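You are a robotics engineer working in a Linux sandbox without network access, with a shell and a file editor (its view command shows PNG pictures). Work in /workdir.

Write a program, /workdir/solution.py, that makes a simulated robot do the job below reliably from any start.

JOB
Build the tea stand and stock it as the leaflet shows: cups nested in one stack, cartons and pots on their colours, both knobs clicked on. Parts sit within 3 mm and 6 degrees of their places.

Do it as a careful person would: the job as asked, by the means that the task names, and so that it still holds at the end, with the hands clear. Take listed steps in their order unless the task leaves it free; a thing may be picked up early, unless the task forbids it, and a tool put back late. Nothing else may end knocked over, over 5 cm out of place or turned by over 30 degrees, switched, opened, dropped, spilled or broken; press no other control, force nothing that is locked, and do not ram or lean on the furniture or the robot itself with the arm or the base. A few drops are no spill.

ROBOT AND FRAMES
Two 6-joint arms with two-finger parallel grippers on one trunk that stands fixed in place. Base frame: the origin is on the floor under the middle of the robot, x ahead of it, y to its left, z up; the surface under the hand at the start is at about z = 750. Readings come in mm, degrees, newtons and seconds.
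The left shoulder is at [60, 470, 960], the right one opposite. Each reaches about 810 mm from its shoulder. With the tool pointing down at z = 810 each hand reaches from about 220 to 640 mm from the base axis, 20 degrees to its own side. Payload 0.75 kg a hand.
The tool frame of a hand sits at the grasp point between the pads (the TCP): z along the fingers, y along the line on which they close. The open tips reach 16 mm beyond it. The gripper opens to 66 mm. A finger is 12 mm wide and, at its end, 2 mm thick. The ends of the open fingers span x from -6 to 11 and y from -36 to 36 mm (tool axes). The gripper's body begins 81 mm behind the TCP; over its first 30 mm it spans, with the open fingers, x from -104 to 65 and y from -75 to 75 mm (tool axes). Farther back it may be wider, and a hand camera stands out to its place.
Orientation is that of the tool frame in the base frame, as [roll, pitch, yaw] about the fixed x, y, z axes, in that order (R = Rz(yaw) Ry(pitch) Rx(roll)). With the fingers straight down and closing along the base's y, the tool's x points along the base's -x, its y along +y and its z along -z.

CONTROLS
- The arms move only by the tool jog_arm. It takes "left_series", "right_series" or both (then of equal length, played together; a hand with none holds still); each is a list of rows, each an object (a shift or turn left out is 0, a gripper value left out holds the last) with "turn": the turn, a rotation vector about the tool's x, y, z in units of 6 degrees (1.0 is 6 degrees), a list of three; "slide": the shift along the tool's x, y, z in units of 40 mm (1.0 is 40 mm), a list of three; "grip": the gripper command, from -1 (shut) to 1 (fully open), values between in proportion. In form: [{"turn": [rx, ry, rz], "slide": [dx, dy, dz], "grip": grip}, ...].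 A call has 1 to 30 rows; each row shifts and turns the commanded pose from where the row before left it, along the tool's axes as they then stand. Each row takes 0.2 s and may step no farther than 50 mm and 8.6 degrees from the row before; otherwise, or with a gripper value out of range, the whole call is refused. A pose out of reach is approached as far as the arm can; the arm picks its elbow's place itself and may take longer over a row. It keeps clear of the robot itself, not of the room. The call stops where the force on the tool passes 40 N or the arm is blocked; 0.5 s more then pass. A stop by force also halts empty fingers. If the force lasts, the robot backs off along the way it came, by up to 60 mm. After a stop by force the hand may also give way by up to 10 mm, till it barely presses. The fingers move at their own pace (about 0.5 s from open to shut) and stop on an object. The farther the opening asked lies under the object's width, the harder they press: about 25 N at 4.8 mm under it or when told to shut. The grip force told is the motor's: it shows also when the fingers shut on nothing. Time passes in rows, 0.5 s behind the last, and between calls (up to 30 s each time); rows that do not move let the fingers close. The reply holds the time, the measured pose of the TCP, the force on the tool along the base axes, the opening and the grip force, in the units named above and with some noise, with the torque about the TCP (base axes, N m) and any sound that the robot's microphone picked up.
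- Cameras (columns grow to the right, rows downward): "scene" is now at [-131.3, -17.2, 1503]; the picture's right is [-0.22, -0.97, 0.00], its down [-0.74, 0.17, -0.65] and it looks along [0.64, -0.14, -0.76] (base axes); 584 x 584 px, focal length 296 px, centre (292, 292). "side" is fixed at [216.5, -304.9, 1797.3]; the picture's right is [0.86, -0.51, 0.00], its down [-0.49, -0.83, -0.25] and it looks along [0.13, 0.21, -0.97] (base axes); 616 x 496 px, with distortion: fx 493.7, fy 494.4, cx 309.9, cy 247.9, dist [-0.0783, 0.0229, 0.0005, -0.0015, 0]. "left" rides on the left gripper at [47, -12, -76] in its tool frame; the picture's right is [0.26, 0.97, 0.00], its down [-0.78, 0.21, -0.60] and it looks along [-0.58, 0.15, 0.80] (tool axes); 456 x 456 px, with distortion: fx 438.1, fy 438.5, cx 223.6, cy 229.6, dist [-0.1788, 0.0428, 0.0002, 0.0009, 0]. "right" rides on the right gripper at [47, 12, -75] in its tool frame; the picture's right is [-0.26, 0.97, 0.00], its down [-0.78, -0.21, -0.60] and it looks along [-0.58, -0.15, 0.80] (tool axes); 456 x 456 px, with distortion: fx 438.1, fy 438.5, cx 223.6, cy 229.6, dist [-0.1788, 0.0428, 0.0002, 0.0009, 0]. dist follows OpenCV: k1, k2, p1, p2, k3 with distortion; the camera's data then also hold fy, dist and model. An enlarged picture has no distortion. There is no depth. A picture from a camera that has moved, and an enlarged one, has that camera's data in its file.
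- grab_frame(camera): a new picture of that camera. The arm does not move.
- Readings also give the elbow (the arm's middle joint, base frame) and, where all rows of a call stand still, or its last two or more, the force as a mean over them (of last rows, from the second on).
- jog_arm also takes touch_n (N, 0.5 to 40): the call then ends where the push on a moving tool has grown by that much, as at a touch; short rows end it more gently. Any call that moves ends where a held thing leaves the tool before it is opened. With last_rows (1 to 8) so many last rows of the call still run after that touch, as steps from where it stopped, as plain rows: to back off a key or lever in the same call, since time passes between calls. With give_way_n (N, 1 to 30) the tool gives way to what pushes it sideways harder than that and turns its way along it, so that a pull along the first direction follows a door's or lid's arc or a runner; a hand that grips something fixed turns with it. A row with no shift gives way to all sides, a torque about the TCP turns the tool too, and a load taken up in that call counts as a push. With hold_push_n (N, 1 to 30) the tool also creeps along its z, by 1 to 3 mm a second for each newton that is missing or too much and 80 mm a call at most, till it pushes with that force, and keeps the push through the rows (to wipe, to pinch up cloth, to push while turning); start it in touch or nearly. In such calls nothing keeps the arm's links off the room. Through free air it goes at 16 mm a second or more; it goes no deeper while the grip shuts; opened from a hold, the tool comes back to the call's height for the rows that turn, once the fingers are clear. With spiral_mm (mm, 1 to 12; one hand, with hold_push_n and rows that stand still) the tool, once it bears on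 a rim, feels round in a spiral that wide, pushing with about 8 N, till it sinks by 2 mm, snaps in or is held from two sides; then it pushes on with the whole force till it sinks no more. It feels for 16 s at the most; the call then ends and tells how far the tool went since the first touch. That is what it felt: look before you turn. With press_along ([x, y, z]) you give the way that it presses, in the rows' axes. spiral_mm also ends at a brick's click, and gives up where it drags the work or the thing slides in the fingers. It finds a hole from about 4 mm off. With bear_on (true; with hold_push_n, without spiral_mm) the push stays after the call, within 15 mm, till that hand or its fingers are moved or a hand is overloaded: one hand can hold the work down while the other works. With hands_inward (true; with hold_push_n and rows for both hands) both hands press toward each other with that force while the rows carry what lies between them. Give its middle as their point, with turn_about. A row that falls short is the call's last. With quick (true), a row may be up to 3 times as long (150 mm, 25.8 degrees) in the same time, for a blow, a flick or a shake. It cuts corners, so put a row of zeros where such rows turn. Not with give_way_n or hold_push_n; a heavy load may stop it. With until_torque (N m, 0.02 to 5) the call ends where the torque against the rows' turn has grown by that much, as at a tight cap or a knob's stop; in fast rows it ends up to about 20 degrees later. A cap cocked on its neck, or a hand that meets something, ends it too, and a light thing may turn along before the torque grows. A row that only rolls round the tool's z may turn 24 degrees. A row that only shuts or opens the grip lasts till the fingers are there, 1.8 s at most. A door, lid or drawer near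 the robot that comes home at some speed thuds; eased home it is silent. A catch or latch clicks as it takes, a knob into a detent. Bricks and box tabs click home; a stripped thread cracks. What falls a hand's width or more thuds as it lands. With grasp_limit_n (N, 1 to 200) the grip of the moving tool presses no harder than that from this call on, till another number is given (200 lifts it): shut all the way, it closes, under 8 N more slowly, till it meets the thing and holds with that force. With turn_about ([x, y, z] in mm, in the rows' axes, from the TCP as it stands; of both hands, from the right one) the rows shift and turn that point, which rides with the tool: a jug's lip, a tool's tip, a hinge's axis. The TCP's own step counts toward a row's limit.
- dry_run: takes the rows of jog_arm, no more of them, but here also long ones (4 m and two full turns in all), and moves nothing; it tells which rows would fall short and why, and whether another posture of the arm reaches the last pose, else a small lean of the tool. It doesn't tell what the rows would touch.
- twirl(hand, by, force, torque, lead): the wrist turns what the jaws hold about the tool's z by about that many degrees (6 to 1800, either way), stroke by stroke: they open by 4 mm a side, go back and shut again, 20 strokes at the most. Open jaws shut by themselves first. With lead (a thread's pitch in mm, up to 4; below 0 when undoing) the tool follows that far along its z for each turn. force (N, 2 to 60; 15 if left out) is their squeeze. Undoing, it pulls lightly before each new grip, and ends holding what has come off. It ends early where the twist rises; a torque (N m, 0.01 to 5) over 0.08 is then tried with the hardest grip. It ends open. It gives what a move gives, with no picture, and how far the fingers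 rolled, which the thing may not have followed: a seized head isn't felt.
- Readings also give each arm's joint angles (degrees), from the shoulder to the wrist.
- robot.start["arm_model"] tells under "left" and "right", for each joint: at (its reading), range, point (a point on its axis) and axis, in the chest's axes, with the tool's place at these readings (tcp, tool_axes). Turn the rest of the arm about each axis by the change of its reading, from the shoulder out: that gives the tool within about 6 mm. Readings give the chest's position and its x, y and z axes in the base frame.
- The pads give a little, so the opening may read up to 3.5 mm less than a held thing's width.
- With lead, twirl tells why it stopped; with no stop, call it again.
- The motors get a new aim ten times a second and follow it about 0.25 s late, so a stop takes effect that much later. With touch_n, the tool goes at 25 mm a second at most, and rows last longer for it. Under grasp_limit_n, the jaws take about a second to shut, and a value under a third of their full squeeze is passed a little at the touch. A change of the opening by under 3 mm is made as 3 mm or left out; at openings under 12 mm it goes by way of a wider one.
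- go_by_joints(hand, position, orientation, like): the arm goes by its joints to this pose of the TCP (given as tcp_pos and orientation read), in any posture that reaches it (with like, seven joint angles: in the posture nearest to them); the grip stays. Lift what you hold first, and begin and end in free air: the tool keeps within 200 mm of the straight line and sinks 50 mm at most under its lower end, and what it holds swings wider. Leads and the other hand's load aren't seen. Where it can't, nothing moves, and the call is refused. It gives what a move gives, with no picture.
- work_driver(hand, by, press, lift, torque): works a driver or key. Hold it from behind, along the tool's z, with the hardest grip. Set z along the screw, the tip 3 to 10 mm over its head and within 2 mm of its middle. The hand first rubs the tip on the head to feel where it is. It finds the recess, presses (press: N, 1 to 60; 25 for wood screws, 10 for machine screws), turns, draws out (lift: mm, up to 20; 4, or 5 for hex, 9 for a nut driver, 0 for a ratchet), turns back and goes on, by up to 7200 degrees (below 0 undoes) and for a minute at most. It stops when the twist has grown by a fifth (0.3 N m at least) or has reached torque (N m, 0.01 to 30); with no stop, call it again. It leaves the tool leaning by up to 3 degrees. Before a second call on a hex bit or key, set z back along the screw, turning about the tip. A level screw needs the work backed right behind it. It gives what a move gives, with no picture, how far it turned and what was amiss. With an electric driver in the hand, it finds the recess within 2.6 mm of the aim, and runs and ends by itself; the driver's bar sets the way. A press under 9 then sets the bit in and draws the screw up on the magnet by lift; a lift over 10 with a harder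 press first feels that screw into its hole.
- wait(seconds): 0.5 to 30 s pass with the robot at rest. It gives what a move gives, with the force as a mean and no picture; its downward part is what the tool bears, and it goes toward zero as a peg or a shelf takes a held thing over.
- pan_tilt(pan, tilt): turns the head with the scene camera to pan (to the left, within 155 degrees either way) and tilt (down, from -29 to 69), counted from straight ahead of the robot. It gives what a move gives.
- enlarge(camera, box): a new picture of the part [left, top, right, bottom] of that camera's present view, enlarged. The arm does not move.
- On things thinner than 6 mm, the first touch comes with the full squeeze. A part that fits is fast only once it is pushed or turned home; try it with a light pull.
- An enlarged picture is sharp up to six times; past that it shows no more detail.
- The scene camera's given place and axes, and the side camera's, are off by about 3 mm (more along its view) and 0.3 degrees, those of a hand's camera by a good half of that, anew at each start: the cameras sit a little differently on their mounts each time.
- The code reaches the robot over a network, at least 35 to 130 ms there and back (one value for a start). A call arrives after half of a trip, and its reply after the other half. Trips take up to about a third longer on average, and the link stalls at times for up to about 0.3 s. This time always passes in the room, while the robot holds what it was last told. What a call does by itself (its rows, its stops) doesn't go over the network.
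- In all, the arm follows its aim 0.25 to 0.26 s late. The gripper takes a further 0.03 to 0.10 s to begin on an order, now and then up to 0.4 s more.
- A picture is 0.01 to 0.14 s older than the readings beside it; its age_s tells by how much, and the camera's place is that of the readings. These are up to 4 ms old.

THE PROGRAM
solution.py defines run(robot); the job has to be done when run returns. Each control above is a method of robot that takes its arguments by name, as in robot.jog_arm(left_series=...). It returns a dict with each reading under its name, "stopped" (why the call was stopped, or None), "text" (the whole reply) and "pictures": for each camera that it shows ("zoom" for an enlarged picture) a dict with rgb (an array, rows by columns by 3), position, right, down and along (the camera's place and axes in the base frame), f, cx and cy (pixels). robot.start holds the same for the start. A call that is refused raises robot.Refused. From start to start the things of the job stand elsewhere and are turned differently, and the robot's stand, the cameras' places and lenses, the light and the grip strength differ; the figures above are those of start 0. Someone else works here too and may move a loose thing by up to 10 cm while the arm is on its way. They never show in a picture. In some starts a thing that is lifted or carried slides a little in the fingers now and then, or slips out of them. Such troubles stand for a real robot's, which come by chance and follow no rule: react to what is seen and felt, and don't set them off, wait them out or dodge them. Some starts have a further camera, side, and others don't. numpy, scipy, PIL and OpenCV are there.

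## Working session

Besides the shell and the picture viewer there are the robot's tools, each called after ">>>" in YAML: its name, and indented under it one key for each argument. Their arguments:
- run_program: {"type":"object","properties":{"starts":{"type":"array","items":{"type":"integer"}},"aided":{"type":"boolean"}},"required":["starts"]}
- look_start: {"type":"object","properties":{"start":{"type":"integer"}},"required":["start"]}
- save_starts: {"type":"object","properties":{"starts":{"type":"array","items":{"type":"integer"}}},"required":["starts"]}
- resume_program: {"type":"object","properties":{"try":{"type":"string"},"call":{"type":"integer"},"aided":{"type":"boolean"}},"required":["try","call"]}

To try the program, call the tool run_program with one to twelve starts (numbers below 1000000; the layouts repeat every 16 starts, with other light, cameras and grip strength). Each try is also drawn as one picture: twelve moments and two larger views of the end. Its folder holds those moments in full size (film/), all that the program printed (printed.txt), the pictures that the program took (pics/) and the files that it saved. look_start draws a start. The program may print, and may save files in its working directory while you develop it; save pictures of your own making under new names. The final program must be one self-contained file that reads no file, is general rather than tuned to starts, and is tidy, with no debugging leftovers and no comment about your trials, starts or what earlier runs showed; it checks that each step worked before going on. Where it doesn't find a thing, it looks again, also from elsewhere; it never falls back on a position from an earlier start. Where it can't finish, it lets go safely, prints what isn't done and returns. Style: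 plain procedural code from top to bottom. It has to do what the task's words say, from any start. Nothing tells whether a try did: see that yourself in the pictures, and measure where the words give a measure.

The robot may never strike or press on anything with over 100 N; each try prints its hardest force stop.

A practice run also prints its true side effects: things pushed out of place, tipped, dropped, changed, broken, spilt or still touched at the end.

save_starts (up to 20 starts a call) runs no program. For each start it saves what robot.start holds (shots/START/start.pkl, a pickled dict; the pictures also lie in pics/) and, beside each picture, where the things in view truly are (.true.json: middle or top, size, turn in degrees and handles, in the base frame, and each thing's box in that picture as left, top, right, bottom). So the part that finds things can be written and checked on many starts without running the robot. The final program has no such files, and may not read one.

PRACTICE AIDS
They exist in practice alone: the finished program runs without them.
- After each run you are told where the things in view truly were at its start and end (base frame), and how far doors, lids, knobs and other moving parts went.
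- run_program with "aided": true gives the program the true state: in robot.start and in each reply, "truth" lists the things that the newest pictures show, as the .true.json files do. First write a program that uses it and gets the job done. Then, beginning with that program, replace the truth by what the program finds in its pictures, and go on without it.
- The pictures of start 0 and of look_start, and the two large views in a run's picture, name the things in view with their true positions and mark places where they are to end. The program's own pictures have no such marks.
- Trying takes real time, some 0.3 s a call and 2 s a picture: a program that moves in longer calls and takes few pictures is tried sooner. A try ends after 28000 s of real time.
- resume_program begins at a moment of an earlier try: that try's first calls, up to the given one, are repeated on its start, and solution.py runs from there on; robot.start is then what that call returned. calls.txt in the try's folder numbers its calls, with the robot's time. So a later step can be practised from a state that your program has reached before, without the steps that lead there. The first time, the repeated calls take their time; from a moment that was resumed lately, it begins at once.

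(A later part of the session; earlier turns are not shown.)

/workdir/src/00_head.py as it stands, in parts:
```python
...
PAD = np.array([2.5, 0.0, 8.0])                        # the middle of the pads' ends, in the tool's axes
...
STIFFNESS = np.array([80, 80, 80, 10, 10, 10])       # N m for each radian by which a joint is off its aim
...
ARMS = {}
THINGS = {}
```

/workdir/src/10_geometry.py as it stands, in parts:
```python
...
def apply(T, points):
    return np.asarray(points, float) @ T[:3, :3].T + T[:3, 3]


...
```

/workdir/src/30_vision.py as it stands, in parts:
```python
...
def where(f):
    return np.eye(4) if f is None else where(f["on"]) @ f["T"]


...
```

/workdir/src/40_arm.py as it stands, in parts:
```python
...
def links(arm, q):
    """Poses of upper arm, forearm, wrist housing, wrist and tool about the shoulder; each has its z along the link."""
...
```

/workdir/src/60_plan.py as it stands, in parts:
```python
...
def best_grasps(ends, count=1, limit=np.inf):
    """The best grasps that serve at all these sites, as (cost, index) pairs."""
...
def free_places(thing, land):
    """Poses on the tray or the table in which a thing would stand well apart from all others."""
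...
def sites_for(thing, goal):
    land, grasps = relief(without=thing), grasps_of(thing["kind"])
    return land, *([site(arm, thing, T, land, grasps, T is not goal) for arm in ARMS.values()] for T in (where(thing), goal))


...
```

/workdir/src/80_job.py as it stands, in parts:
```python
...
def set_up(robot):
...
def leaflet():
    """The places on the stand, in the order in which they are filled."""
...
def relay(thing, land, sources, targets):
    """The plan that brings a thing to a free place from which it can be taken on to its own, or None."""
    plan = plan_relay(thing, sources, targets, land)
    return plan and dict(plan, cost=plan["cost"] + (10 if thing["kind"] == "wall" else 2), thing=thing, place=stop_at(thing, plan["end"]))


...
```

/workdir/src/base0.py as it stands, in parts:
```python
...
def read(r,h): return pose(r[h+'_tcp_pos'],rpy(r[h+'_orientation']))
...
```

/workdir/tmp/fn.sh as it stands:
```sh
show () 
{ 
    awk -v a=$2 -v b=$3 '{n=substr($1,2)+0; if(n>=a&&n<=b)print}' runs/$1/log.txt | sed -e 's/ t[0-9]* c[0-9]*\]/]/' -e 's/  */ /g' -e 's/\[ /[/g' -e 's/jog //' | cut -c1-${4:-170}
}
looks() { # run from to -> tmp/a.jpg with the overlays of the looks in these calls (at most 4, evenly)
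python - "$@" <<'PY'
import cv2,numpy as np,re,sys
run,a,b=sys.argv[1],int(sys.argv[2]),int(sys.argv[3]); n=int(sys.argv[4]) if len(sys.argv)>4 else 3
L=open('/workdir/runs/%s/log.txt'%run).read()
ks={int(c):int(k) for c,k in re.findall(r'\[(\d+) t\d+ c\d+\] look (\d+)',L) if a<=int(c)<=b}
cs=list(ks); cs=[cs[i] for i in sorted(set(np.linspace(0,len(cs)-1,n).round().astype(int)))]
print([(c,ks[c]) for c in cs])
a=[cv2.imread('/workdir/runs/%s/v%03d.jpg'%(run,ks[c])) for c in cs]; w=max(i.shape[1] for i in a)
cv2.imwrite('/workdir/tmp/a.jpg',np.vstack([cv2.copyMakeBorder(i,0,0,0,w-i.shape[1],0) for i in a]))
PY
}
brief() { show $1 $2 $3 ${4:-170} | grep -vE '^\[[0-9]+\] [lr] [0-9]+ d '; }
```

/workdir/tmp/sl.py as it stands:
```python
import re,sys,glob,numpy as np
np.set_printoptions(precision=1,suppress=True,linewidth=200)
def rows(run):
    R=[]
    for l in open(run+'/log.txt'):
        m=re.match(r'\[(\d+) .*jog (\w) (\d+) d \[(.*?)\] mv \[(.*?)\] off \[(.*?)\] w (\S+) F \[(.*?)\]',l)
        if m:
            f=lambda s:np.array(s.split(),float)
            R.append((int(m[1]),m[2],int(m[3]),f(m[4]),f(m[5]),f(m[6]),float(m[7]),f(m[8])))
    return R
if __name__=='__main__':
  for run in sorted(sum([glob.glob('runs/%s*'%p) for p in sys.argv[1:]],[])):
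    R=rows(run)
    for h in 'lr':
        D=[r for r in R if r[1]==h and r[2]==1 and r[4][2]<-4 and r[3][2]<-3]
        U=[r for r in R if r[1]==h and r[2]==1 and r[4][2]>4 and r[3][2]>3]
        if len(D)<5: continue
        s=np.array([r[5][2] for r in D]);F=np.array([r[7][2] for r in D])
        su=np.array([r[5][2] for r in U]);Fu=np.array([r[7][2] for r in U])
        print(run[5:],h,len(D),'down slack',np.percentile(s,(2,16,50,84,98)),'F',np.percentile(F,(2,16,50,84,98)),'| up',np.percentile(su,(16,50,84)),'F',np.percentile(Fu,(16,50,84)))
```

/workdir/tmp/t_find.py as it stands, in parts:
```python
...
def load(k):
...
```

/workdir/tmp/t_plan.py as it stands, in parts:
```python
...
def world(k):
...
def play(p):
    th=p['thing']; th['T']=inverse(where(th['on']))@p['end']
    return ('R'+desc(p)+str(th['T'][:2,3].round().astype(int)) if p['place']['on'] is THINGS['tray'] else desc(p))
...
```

```bash
cd /workdir && . tmp/fn.sh; show 037_start26 55 95 150 | grep -v look; awk '$1>=55 && $1<=85' runs/037_start26/joints.txt;  show 037_start24 127 163 150 | grep -v look
```

```text
[55] l 1 d [-2.1 -0.3 -14.8] mv [0.4 -2.5 -10.3] off [0.6 0.9 3.8] w 66.0 F [-3 1 3] 
[56] l 1 d [-1.2 0.9 -6.2] mv [-1.3 0.6 -7.3] off [0.5 0.6 2.7] w 66.0 F [-5 2 2] 
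[57] l 1 d [-0.2 -0. -3. ] mv [0.3 -0.3 -0.5] off [1. 0.4 5.2] w 66.0 F [0 1 3] 
[58] l 1 d [-0.8 0.4 -3. ] mv [-0.1 0.1 -2.2] off [1.6 0.1 6. ] w 66.0 F [2 0 3] 
[59] l 1 d [-0.6 0.2 -3. ] mv [-1.2 0.7 -4.7] off [1.1 0.6 4.3] w 66.0 F [-5 3 2] 
[63] l 1 d [0.4 -0.5 -7.2] mv [0. -1. -6.3] off [0.7 0. 5.2] w 66.0 F [-1 0 4] 
[64] l 1 d [0.6 0.2 -4.3] mv [1.9 -1.1 -3.7] off [2. -1.3 5.8] w 66.0 F [2 -1 4] 
[65] l 1 d [-1.2 1.1 -2.7] mv [-1.8 0.9 -3.2] off [1.4 -1.5 5.3] w 66.0 F [-2 2 3] 
[66] l 1 d [0.9 0. -2. ] mv [-0.9 0.7 -3. ] off [-0.3 -0.8 4.3] w 66.0 F [-3 1 3] 
[67] l 1 d [1.4 -0.5 0. ] mv [2. -1.5 0.5] off [0.3 -1.8 4.7] w 66.0 F [2 -2 3] 
[68] l 1 d [-0.7 1.2 0. ] mv [-1.6 2. -2.2] off [-0.6 -1. 2.5] w 66.0 F [-4 2 2] 
[69] l 1 d [1.2 -1.1 0. ] mv [0.3 -1. -0.8] off [-1.5 -0.9 1.7] w 66.0 F [-3 1 4] 
[70] grasp off [0.2 -0.8 -2.2] w 56.4
[71] l 1 d [2.3 -1.2 50.1] mv [-1.6 -0.5 35.8] off [-4.2 -0.8 -12.1] w 55.8 F [0 -1 -7] 
[72] l 1 d [-0.1 -0.1 4.3] mv [-0.2 1.2 4.1] off [-4.2 0.5 -12.3] w 55.8 F [0 1 -6] 
[75] PICK cup 4 True 55.8
[76] l 2 d [-4.4 0.4 31.5] mv [-3.9 1.2 32. ] off [-3.6 1.4 -11.9] w 55.8 F [1 0 -5] [-91.88 182.39 55.18 0.05 0.43 15.04]
[77] l 10 d [-68.4 -191.9 0.1] mv [-64.9 -191. 15.4] off [-0.5 1.6 3.6] w 55.8 F [-11 11 0] [-1.15 1.29 70.61 0.41 -0.38 -0.27]
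[78] l 1 d [0.1 -0. -30. ] mv [2.2 -1.7 -22.4] off [1.6 -0.1 11.2] w 55.8 F [1 -1 2] [2.42 1.92 48.24 0.63 -1.09 -0.22]
[82] l 1 d [-1.3 -0.3 -0. ] mv [-2.8 1.4 -5.2] off [0.1 1.6 5.9] w 55.8 F [-13 13 1] [-2.8 0.11 42.78 0.03 0.48 0.12]
[83] l 1 d [0.8 -0.8 -11.7] mv [1.9 -2.1 -5.3] off [1.2 0.3 12.3] w 55.8 F [1 -1 4] [0.93 -0.17 37.49 -0.09 -0.31 0.07]
[84] l 1 d [-0.7 0.8 -9.2] mv [-0.9 0.6 -9. ] off [1. 0. 12.5] w 55.8 F [2 0 4] [-0.36 -0.45 28.5 -0.17 -0.11 0.12]
[85] l 1 d [0.3 -0. -5.2] mv [-0.3 0.3 -8. ] off [0.4 0.4 9.7] w 55.8 F [-4 4 3] [-1.34 -0.41 20.51 -0.15 0.38 0.12]
[86] l 1 d [0.7 -0.4 -3. ] mv [1.8 -1. -2.5] off [1.5 -0.2 10.2] w 55.8 F [2 -3 3] [1.44 0.32 18.02 -0. -0.33 0.12]
[87] l 1 d [-1.1 0.7 -1.3] mv [-1.6 1.3 -3.9] off [0.9 0.4 7.6] w 55.8 F [-7 7 2] [-1.28 0.15 14.12 0.03 0.27 0.12]
[87] lower 17.0 True [-1.28 0.15 14.12 0.03 0.27 0.12]
[91] l 1 d [0.5 -0.7 -1.8] mv [0.7 -0.7 -2.2] off [1.1 0.4 7.2] w 55.8 F [-1 1 3] [-0.3 0.18 12.31 0.11 0.24 0.28]
[92] l 1 d [-0.1 -0.1 -1.5] mv [0.2 -0.7 -0.5] off [1.4 -0.2 8.2] w 55.8 F [4 -4 3] [0.78 -0.3 11.81 0. -0.15 0.23]
[93] l 1 d [-0.3 0.6 -1.3] mv [-2.4 1.2 -5.3] off [-0.7 0.4 4.1] w 55.8 F [-13 13 2] [-2.89 -1.3 6.42 -0.13 0.85 0.03]
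[94] l 1 d [2.3 -1. -0. ] mv [2.5 -0.1 -0.2] off [-0.4 1.2 3.9] w 55.8 F [-12 13 2] [-0.78 1.07 6.22 0.47 0.62 -0.12]
[95] l 1 d [-0.6 -0.7 0. ] mv [0.4 -2. 0.9] off [0.5 -0. 4.8] w 55.8 F [-3 3 2] [1.68 -0.49 7.11 0.09 -0.06 -0.02]
55 l -26.59 50.13 65.79 -3.66 34.3 5.82 -0.12 1.03 0.41 -0.55 -1.8 0.3 -0.23 0.36 0.07 0.69 -0.34 -0.11
56 l -26.61 50.72 66.04 -3.6 33.95 5.79 -0.02 0.59 0.25 0.06 -0.35 -0.03 -0.21 0.24 0.09 0.74 -0.3 -0.01
57 l -26.64 50.8 66.04 -3.51 33.77 5.78 -0.03 0.08 -0.0 0.09 -0.18 -0.01 -0.18 0.43 0.22 0.56 -0.46 0.17
58 l -26.63 50.94 66.28 -3.58 33.29 5.86 0.01 0.14 0.24 -0.07 -0.48 0.08 -0.19 0.51 0.09 0.62 -0.07 0.18
59 l -26.64 51.36 66.27 -3.46 33.47 5.77 -0.01 0.42 -0.01 0.12 0.19 -0.08 -0.18 0.34 0.22 0.45 -0.41 0.37
63 l -26.75 52.07 66.35 -3.66 32.69 5.97 -0.11 0.71 0.08 -0.2 -0.79 0.2 -0.12 0.38 0.41 0.43 -0.85 0.44
64 l -26.76 52.57 66.47 -3.81 31.37 6.19 -0.01 0.5 0.12 -0.15 -1.32 0.21 -0.11 0.33 0.42 0.75 -0.26 0.18
65 l -26.78 52.74 66.6 -3.66 31.66 6.06 -0.02 0.17 0.13 0.15 0.29 -0.12 -0.08 0.32 0.36 0.86 -0.3 0.15
66 l -26.75 52.99 66.63 -3.71 31.79 6.23 0.03 0.25 0.03 -0.05 0.13 0.17 -0.11 0.32 0.39 1.07 -0.98 -0.07
67 l -26.78 53.02 66.85 -3.9 30.53 6.61 -0.04 0.03 0.22 -0.18 -1.25 0.38 -0.07 0.39 0.16 1.32 -0.28 -0.46
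68 l -26.78 53.06 66.99 -3.22 31.01 6.31 -0.0 0.04 0.14 0.67 0.47 -0.31 -0.07 0.27 0.03 1.05 -0.32 -0.52
69 l -26.78 53.17 67.06 -3.73 30.56 6.57 0.0 0.11 0.07 -0.5 -0.44 0.27 -0.07 0.25 -0.04 1.27 -0.46 -0.77
71 l -26.9 49.78 65.64 -3.22 35.45 6.32 -0.01 -3.33 -1.66 0.01 5.72 -0.07 0.01 -0.89 -0.46 1.25 0.17 -1.11
72 l -26.89 49.36 65.49 -2.7 36.19 5.8 0.01 -0.42 -0.15 0.52 0.74 -0.52 -0.02 -0.82 -0.59 0.81 0.11 -0.7
76 l -26.84 46.54 63.64 -2.78 41.9 5.7 0.05 -2.83 -1.85 -0.09 5.71 -0.09 -0.05 -0.56 -1.06 0.43 0.57 -0.34
77 l -44.97 59.67 36.7 -0.34 54.8 1.47 -18.13 13.14 -26.94 2.44 12.9 -4.23 -0.0 0.94 -1.2 -0.25 0.65 -0.29
78 l -45.01 60.86 39.01 -0.06 50.59 1.34 -0.04 1.19 2.31 0.28 -4.21 -0.13 0.04 1.11 -0.31 -0.57 0.3 -0.11
82 l -45.01 61.25 38.89 -0.53 51.54 0.99 0.0 0.39 -0.12 -0.47 0.95 -0.35 0.06 1.12 -1.2 -0.68 0.69 0.06
83 l -44.98 61.73 39.26 -0.75 49.89 1.15 0.03 0.48 0.37 -0.21 -1.65 0.16 0.02 1.35 -0.55 -0.5 0.26 -0.05
84 l -44.98 62.11 40.22 -0.81 48.75 1.12 -0.01 0.38 0.96 -0.07 -1.13 -0.03 0.03 1.46 -0.75 -0.41 0.43 -0.01
85 l -44.99 62.87 40.15 -0.78 48.56 1.1 -0.01 0.76 -0.07 0.03 -0.19 -0.01 0.04 1.04 -0.29 -0.37 -0.21 0.02
[127] l 1 d [-5.5 -3.3 20.4] mv [-5.5 -0.7 22.1] off [-5.6 -0.5 -11. ] w 55.9 F [1 1 -4] 
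[128] l 2 d [0.9 -0.6 -34.4] mv [8.1 -3.1 -18.1] off [1.2 -3.6 5.2] w 55.9 F [1 0 3] 
[129] l 1 d [-1.1 3.4 0.2] mv [-1.3 2.6 -1. ] off [1.1 -4.4 4.2] w 55.9 F [-2 0 3] 
[130] l 1 d [-0.3 0.3 -15. ] mv [-0.5 0.6 -14.1] off [0.9 -4.2 5.2] w 55.9 F [1 0 3] 
[131] l 1 d [0.1 -0.2 -13.3] mv [0.7 0. -13.9] off [1.4 -4.1 4.6] w 56.1 F [2 -1 4] 
[132] l 1 d [-0.3 -0.1 -7. ] mv [0.9 -1.4 -4. ] off [2.4 -5.5 7.6] w 56.1 F [1 0 6] 
[133] l 1 d [-0.9 0.9 -5.2] mv [0. 0.6 -3.8] off [3.3 -5.8 9. ] w 56.1 F [2 0 6] 
[133] release 
[134] l 1 d [0.1 0. 5.5] mv [-1.1 1.1 -0.5] off [2.1 -4.6 3. ] w 56.1 F [2 -2 3] 
[136] l 1 d [4.4 -1. 35.6] mv [-3.3 1.6 20.4] off [-5.5 -0.7 -13. ] w 66.0 F [1 0 -5] 
[137] l 1 d [-0. -0. 5.6] mv [1.1 -0.4 5. ] off [-4.3 -1.1 -13.6] w 66.0 F [1 1 -5] 
[140] AFTER True [-1.68 0.52 0.13 -0.37 -0.42 0.01]
[140] CARRY False
[140] PLAN cup cup 5 left cost 0.0 at [0. 0. 58.] w58 along [-0. -0.01 -1. ]
[142] l 2 d [-3.6 -1. 28.2] mv [-3.2 -1.2 25.6] off [-3.4 -1.1 -14.6] w 66.0 F [0 0 -4] 
[143] l 14 d [-193.2 49.9 0.4] mv [-190.3 43.6 13.5] off [0.2 -5. -0.9] w 66.0 F [8 -2 -2] 
[144] l 2 d [-0.5 -0.9 -30. ] mv [1.8 -1.4 -25. ] off [2.1 -6.3 4.1] w 66.0 F [2 0 3] 
[148] l 1 d [-2.4 5.9 0.2] mv [-2.8 3.3 -1.5] off [1.8 -8.7 2.5] w 66.0 F [0 0 1] 
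[149] l 1 d [-0. 0.9 -12.2] mv [-1. 1.5 -11.4] off [0.7 -8.4 3.3] w 66.0 F [2 -1 3] 
[150] l 1 d [0.7 -0.1 -7.2] mv [0.4 0.3 -6.8] off [0.3 -8.2 3.6] w 66.0 F [0 -1 4] 
[151] l 1 d [0.5 0.2 -4.1] mv [1. 0.8 -5.5] off [0.8 -7.8 2.2] w 66.0 F [1 -1 3] 
[152] l 1 d [-0.4 -0.3 -3.1] mv [-0.8 0.2 -2.5] off [0.5 -7.4 2.8] w 66.0 F [1 0 3] 
[153] l 1 d [0.6 -0.4 -1.3] mv [0.8 0.2 -0.8] off [0.6 -6.9 3.3] w 66.0 F [1 -1 4] 
[157] l 1 d [-0.2 -0.6 -6.9] mv [0.9 0. -6.6] off [1.6 -6.5 3.6] w 66.0 F [1 -1 4] 
[158] l 1 d [-1. -0.6 -3.9] mv [-1.2 -0.9 -3.8] off [1.3 -6.8 3.7] w 66.0 F [0 -2 4] 
[159] l 1 d [0.3 0.2 -2.1] mv [0.6 0.5 -1.3] off [1.6 -6.5 4.5] w 66.0 F [1 -1 4] 
[160] l 1 d [-0.5 -0.4 -2. ] mv [-0.3 0.1 -3.1] off [1.8 -6.1 3.4] w 66.0 F [1 0 4] 
[161] grasp off [-0.4 0.4 0.2] w 57.0
[162] l 1 d [6.3 -0.5 47.5] mv [0.1 0.4 41.5] off [-4.3 -3.9 -2.9] w 56.4 F [0 0 -6] 
```

```bash
cd /workdir && cat > tmp/sl3.py <<'E'
import sys;sys.path.insert(0,'tmp');sys.path.insert(0,'.')
from sl import *
import pickle,importlib.util
src=''.join(open(f).read() for f in sorted(glob.glob('src/[0-9]*.py')))
exec(src)
st=pickle.load(open(sorted(glob.glob('shots/*/start.pkl'))[0],'rb'))
class R_: start=st
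set_up(R_); arm=ARMS['left']; print(arm['lengths'])
def lev(q):
    T=links(arm,q)[-1]; return np.array([(links(arm,q+.01*j)[-1][:3,3]-T[:3,3])*100 for j in np.eye(6)]).T
for run in sorted(glob.glob('runs/037*')):
    J={int(l.split()[0]):np.array(l.split()[2:],float) for l in open(run+'/joints.txt')}
    A=[]
    for r in rows(run):
        if r[1]=='l' and r[0] in J:
            Lv=np.degrees(lev(J[r[0]][:6])); C=Lv/STIFFNESS@Lv.T/1000
            A.append(np.r_[r[0],r[5][2],C[2,2],r[7],C[2]@r[7],r[4][2],(Lv[2,:3]**2/80/1000).sum(),(Lv[:,:3]/80@Lv[:,:3].T/1000)[2]@r[7]])
    A=np.array(A); print(run,len(A),'czz',np.percentile(A[:,2],(5,50,95)))
    D=np.diff(A,axis=0); ok=D[:,0]<5
    for name,x in (('czz*Fz',A[:,2]*A[:,5]),('C.F',A[:,6]),('Fz',A[:,5]),('c3 Fz',A[:,8]*A[:,5]),('C3.F',A[:,9])):
        dx=np.diff(x)[ok]; dy=D[ok,1]; k=dx@dy/(dx@dx); res=dy-k*dx
        print('  ',name,'k %.2f'%k,'res',np.percentile(abs(res),(50,68,90,97)))
E
OMP_NUM_THREADS=1 python tmp/sl3.py; head -5 runs/037_start24/calls.txt; ls runs/037_start24 | grep -v -E '^(s|v)[0-9]'
```

```text
(np.float64(305.8664577883623), np.float64(299.9737655195867), np.float64(199.75650177153182))
runs/037_start17 194 czz [4.6 7.9 8.9]
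   czz*Fz k 0.19 res [ 1.4  2.3  6.8 11.8]
   C.F k 0.07 res [ 1.1  1.9  8.5 13.7]
   Fz k 1.29 res [ 1.4  2.1  6.6 12.5]
   c3 Fz k 0.23 res [ 1.4  2.3  7.3 11.4]
   C3.F k 0.12 res [ 1.1  2.2  8.2 12.3]
runs/037_start24 378 czz [1.8 4.2 4.7]
   czz*Fz k 0.30 res [1.4 2.4 5.9 9.9]
   C.F k 0.16 res [ 1.5  2.8  8.6 12.9]
   Fz k 1.25 res [ 1.4  2.4  5.8 10.4]
   c3 Fz k 0.31 res [1.4 2.4 5.7 9.9]
   C3.F k 0.16 res [ 1.5  2.8  8.3 13. ]
runs/037_start26 178 czz [4.6 7.9 8.6]
   czz*Fz k 0.17 res [ 1.3  2.2  5.8 11.1]
   C.F k 0.09 res [ 1.4  2.3  7.5 13.2]
   Fz k 1.04 res [ 1.3  2.4  5.9 11.4]
   c3 Fz k 0.22 res [ 1.4  2.4  5.3 11.1]
   C3.F k 0.15 res [ 1.4  2.3  6.9 12. ]
1 5.7 s jog_arm
2 12.1 s jog_arm
3 12.2 s grab_frame
4 12.4 s enlarge
5 12.5 s enlarge
calls.txt
cp_0a.pkl
film
film.png
joints.txt
log.txt
pics
printed.txt
solution.py
```

```bash
cd /workdir && cat > tmp/sl4.py <<'E'
import sys;sys.path.insert(0,'tmp')
from sl import *
for run,h in (('036_start28','r'),('036_start28','l'),('036_start31','r'),('036_start19','l'),('036_start26','r')):
    R=[r for r in rows('runs/'+run) if r[1]==h and r[2]==1]
    s=np.array([r[5][2] for r in R]);F=np.array([r[7][2] for r in R])
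    print(run,h)
    for f in range(-7,14):
        m=F==f
        if m.sum()>=3: print('  F',f,m.sum(),np.percentile(s[m],(5,25,50,75,95)))
E
python tmp/sl4.py | head -60
```

```text
036_start28 r
  F -7 8 [-21.6 -15.9 -10.9  -9.5  -8.1]
  F -6 26 [-19.5 -18.4 -17.6 -16.2 -10.2]
  F -5 34 [-22.4 -19.3 -17.2 -16.  -11.2]
  F -4 10 [-21.8 -18.3 -16.2 -10.5  -2. ]
  F -3 7 [-8.2 -6.6 -4.3 -1.6 -0.7]
  F -2 7 [-9.3 -8.9 -7.3 -1.4 -1.1]
  F -1 15 [-14.5 -11.4  -7.   -3.8  -0.8]
  F 0 28 [-15.2 -12.4  -6.5  -2.1   1.1]
  F 1 40 [-12.5  -7.4  -0.3   1.2   2.9]
  F 2 104 [-9.  -0.2  1.8  3.6  5. ]
  F 3 192 [0.5 2.8 3.9 4.7 5.8]
  F 4 135 [2.  3.5 4.2 5.  6.3]
  F 5 17 [3.5 4.5 5.5 6.6 7.6]
  F 6 16 [4.9 6.2 6.6 7.  8.2]
  F 7 9 [1.8 6.  7.7 8.  8.5]
  F 8 7 [1.9 7.  7.7 8.5 9.5]
  F 9 6 [ 5.2  8.1  8.8  9.4 10.3]
  F 10 3 [6.9 7.4 8.  8.8 9.4]
036_start28 l
  F -6 18 [-19.  -17.4 -16.6 -13.2  -5.3]
  F -5 12 [-19.  -16.9 -16.5 -15.8 -13.7]
  F -4 8 [-18.  -17.5 -15.3 -11.6  -4.7]
  F -1 4 [-7.5 -6.7 -6.4 -4.8 -1. ]
  F 0 5 [-1.  -0.8 -0.8  0.8  2.2]
  F 1 12 [-11.3  -3.6  -1.1   0.2   0.7]
  F 2 41 [-5.4  1.1  3.3  4.3  5.9]
  F 3 95 [-1.4  3.2  4.5  5.5  6.7]
  F 4 63 [-6.   4.2  5.4  6.7  7.2]
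  F 5 13 [2.3 6.5 7.  8.2 9.7]
  F 6 13 [0.6 3.3 6.2 8.4 9.1]
  F 7 4 [6.9 7.7 8.1 8.5 9.4]
036_start31 r
  F -7 4 [-18.1 -17.9 -15.6 -12.1  -9.1]
  F -6 23 [-20.6 -18.6 -16.1 -13.4  -8.2]
  F -5 23 [-22.3 -18.9 -16.4 -11.9  -8.4]
  F -4 13 [-19.2 -12.2  -7.1  -5.8  -4.6]
  F -3 7 [-10.9  -8.7  -5.   -3.   -2.2]
  F -2 4 [-9.5 -5.7 -1.9  0.2  0.3]
  F -1 6 [-12.5  -9.7  -6.2  -3.3   2.2]
  F 0 21 [-8.7 -6.1 -0.8  1.   3.5]
  F 1 43 [-5.8 -1.   0.6  2.5  3.6]
  F 2 91 [-9.9  0.1  1.9  3.   4.8]
  F 3 155 [-6.   1.2  3.3  4.   6.5]
  F 4 167 [-0.2  2.6  3.7  4.4  6.4]
  F 5 31 [2.2 3.1 3.9 6.5 7.2]
  F 6 32 [3.5 5.9 6.5 7.  8.4]
  F 7 24 [3.4 5.8 6.5 7.3 9.8]
  F 8 23 [ 2.4  5.5  7.2  8.4 10.3]
  F 9 20 [4.8 6.4 6.5 7.5 8.3]
  F 10 9 [5.4 6.9 7.5 8.2 9.2]
  F 11 6 [ 7.4  8.1  9.1  9.4 10. ]
036_start19 l
  F -6 10 [-21.6 -15.8 -12.5 -10.   -6.8]
  F -5 45 [-22.  -16.1 -12.3 -10.4  -4.9]
  F -4 28 [-17.2 -16.  -10.4  -9.1   0.6]
  F -3 10 [-14.4 -11.9  -7.3  -4.5  -2.5]
  F -2 9 [-12.3  -6.5  -2.8  -2.   -0.7]
  F -1 11 [-8.6 -3.8 -3.3 -2.8 -1.1]
  F 0 27 [-4.5 -2.4 -0.7  2.1  3.6]
```

```bash
cd /workdir && cat > tmp/sl5.py <<'E'
import sys;sys.path.insert(0,'tmp')
from sl import *
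A=[]
for run in glob.glob('runs/03[3-7]*'):
    R=rows(run)
    for a,r in zip(R,R[1:]):
        if r[2]==1 and r[3][2]<-2.5 and r[4][2]<0.85*r[3][2]: A.append((r[7][2],run,r[0],r[6],r[3][2]))
F=np.array([a[0] for a in A]); print(len(F),[(f,int((F==f).sum())) for f in range(-2,12)])
for a in A:
    if a[0]>=6: print(a)
E
python tmp/sl5.py | head -40; cat tmp/t_plan.py; tail -1 runs/036_start28/log.txt; tail -1 runs/037_start24/log.txt; cat tmp/ed.py
```

```text
2514 [(-2, 9), (-1, 11), (0, 27), (1, 49), (2, 359), (3, 1070), (4, 891), (5, 67), (6, 14), (7, 4), (8, 1), (9, 0), (10, 0), (11, 0)]
(np.float64(6.0), 'runs/036_start26', 1020, 52.1, np.float64(-25.5))
(np.float64(7.0), 'runs/035_start0', 1513, 18.9, np.float64(-5.5))
(np.float64(6.0), 'runs/035_start0', 1565, 18.9, np.float64(-4.6))
(np.float64(7.0), 'runs/035_start0', 1595, 18.9, np.float64(-4.3))
(np.float64(6.0), 'runs/035_start0', 1638, 18.9, np.float64(-4.7))
(np.float64(6.0), 'runs/036_start24', 70, 23.0, np.float64(-7.6))
(np.float64(8.0), 'runs/036_start17', 680, 4.9, np.float64(-3.3))
(np.float64(6.0), 'runs/036_start23', 1572, 18.6, np.float64(-28.2))
(np.float64(6.0), 'runs/036_start23', 1585, 18.6, np.float64(-30.0))
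(np.float64(7.0), 'runs/036_start23', 1598, 18.6, np.float64(-30.7))
(np.float64(6.0), 'runs/036_start23', 1611, 18.6, np.float64(-28.9))
(np.float64(6.0), 'runs/036_start23', 1624, 18.6, np.float64(-29.8))
(np.float64(7.0), 'runs/036_start23', 1650, 18.4, np.float64(-30.0))
(np.float64(6.0), 'runs/036_start23', 1662, 18.4, np.float64(-30.0))
(np.float64(6.0), 'runs/037_start26', 285, 66.0, np.float64(-4.1))
(np.float64(6.0), 'runs/036_start25', 1365, 66.0, np.float64(-6.0))
(np.float64(6.0), 'runs/036_start25', 1366, 66.0, np.float64(-3.5))
(np.float64(6.0), 'runs/036_start18', 69, 22.9, np.float64(-7.6))
(np.float64(6.0), 'runs/036_start28', 1791, 37.8, np.float64(-5.7))
exec(open('/workdir/dev.py').read())
import json
def world(k):
    start=pickle.load(open('shots/%d/start.pkl'%k,'rb'))
    STATE.clear(); STATE['covariance']=np.zeros((0,0)); STATE['clicks']=0; FRAMES.clear(); ARMS.clear(); THINGS.clear()
    for h in ('left','right'): set_up_arm(start,h)
    note_reply(start); set_up_things(); STATE['floor']=TABLE_Z
    d=json.load(open(glob.glob('shots/%d/pics/*scene.true.json'%k)[0]))['things']
    rail=[x for x in d if 'rail' in x['name']][0]
    tray=flat(*rail['centre'][:2],755,rail['yaw'])@pose((0,-103,0)); THINGS['tray'].update(T=tray,known=True)
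    def st(n,T): THINGS[n].update(T=inverse(tray)@T,known=True)
    for n,_,h in PARTS:
        if h is not None: st(n,tray@h)
    b=[x for x in d if 'base' in x['name']][0]; st('base',flat(*b['centre'][:2],755,b['yaw']))
    for i,x in enumerate([x for x in d if 'cup' in x['name']]): st('cup %d'%(i+1),flat(*(np.array(x['centre'])-[0,0,31])))
    for n,x in zip(CARTONS,[x for x in d if 'carton' in x['name']]): st(n+' carton',flat(*(np.array(x['centre'])-[0,0,39]),x['yaw']+90))
    for n,p in (('white pot',(277,-138.5)),('black pot',(215.8,-148.8)),('knob 1',(-195.8,71)),('knob 2',(-236,110))):
        T=tray@flat(*p,0)
        if height_over(relief(),apply(T,skin(THINGS[n]['shape'])))[0]>-1: st(n,T)
def desc(p):
    G=p['grasp']['T']; z=G[:3,2]
    return '%s%.1f@%s/%d'%(p['arm']['name'][0],p['cost'],','.join('%d'%round(v) for v in apply(G,PAD)[[0,2]]),np.degrees(np.arccos(-z[2])).round())
def play(p):
    th=p['thing']; th['T']=inverse(where(th['on']))@p['end']
    return ('R'+desc(p)+str(th['T'][:2,3].round().astype(int)) if p['place']['on'] is THINGS['tray'] else desc(p))
if __name__=='__main__':
  for k in map(int,sys.argv[1:]):
    world(k); t0=time.process_time(); out=[]; places=leaflet()
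    rail=THINGS['rail']; p=relay(rail,*sites_for(rail,where(places[-3]))); out.append('park:'+(play(p) if p else 'NONE'))
    for place in places:
        txt=place['kind'][:4]+':'
        if not any(t['kind']==place['kind'] and not t['done'] for t in known_things()): continue
        for _ in range(3):
            p=choose(place)
            if p is None: txt+='NONE'; break
            txt+=play(p)
            if p['place'] is place: p['thing']['done']=True; break
        out.append(txt)
    print(k,round(time.process_time()-t0),' '.join(out),flush=True)
[1866 t1932 c420] look 214 l0.85 corr 0.3 
[711 t785 c224] look 114 l0.96 corr 0.4 
def sub(f,a,b):
    f='/workdir/src/'+f; s=open(f).read(); assert s.count(a)==1,(f,a,s.count(a)); open(f,'w').write(s.replace(a,b))
def between(f,a,b,new):
    "replace from the start of a up to (not including) b"
    f='/workdir/src/'+f; s=open(f).read(); i=s.index(a); j=s.index(b,i+1) if b else len(s); open(f,'w').write(s[:i]+new+s[j:])
```

```bash
cd /workdir && export OMP_NUM_THREADS=1 OPENBLAS_NUM_THREADS=1; cat > tmp/t_park.py <<'E'
exec(open('tmp/t_plan.py').read().split("if __name__")[0])
for k in map(int,sys.argv[1:]):
    world(k); t0=time.process_time(); places=leaflet()
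    rail=THINGS['rail']; land,S,T=sites_for(rail,where(places[-3]))
    print(k,'base',where(THINGS['base'])[:2,3].round(),'sources',[[(round(c,1),e['grasps'][i]['roll'],apply(e['grasps'][i]['T'],PAD)[0].round()) for c,i in best_grasps([e],2)] for e in S],'free',len(free_places(rail,land)))
    p=relay(rail,land,S,T); print('   park:',(play(p) if p else 'NONE'),p and p['grasp']['roll'],round(time.process_time()-t0))
E
cat dev.py | head -20; python tmp/t_park.py 1 10 2>&1 | sed 's/np.float64//g'
```

```text
import glob,pickle,time,sys,os
for _f in sorted(glob.glob('/workdir/src/[0-9]*.py')):
    exec(compile(open(_f).read(),_f,'exec'))
from PIL import Image
np.set_printoptions(precision=2,suppress=True,linewidth=170)
def draw(view,groups,s=1.5,gain=None):
    im=view['rgb'].astype(float); gain=gain or 230/np.percentile(im,98)
    im=cv2.resize((255*np.clip(im*gain/255,0,1)**.85).astype(np.uint8),None,fx=s,fy=s,interpolation=cv2.INTER_CUBIC)
    for g in groups:
        if g['view'] is view:
            for p,ok in zip(g['pixels'],g.get('good',np.ones(len(g['pixels']),bool))):
                cv2.circle(im,tuple(np.round((p*s-.5)*16).astype(int).tolist()),18,(0,255,0) if ok else (255,0,255),-1,cv2.LINE_AA,4)
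    return im
def sheet(ims,f,cols=3):
    h=max(i.shape[0] for i in ims);w=max(i.shape[1] for i in ims)
    W=np.zeros((h*((len(ims)+cols-1)//cols),w*cols,3),np.uint8)
    for k,i in enumerate(ims): W[k//cols*h:k//cols*h+i.shape[0],k%cols*w:k%cols*w+i.shape[1]]=i
    Image.fromarray(W).save(f)
def edge_report(G,shp,minn=6,thr=0.12):
    "per-edge triangulated offsets in the shape's frame"
1 base [566. -49.] sources [[], [((12.4), -30, (-110.0)), ((12.8), 22, (125.0))]] free 64
   park: NONE None 1
10 base [534. -90.] sources [[], [((2.8), -22, (-20.0)), ((3.0), 22, (40.0))]] free 66
   park: NONE None 1
```

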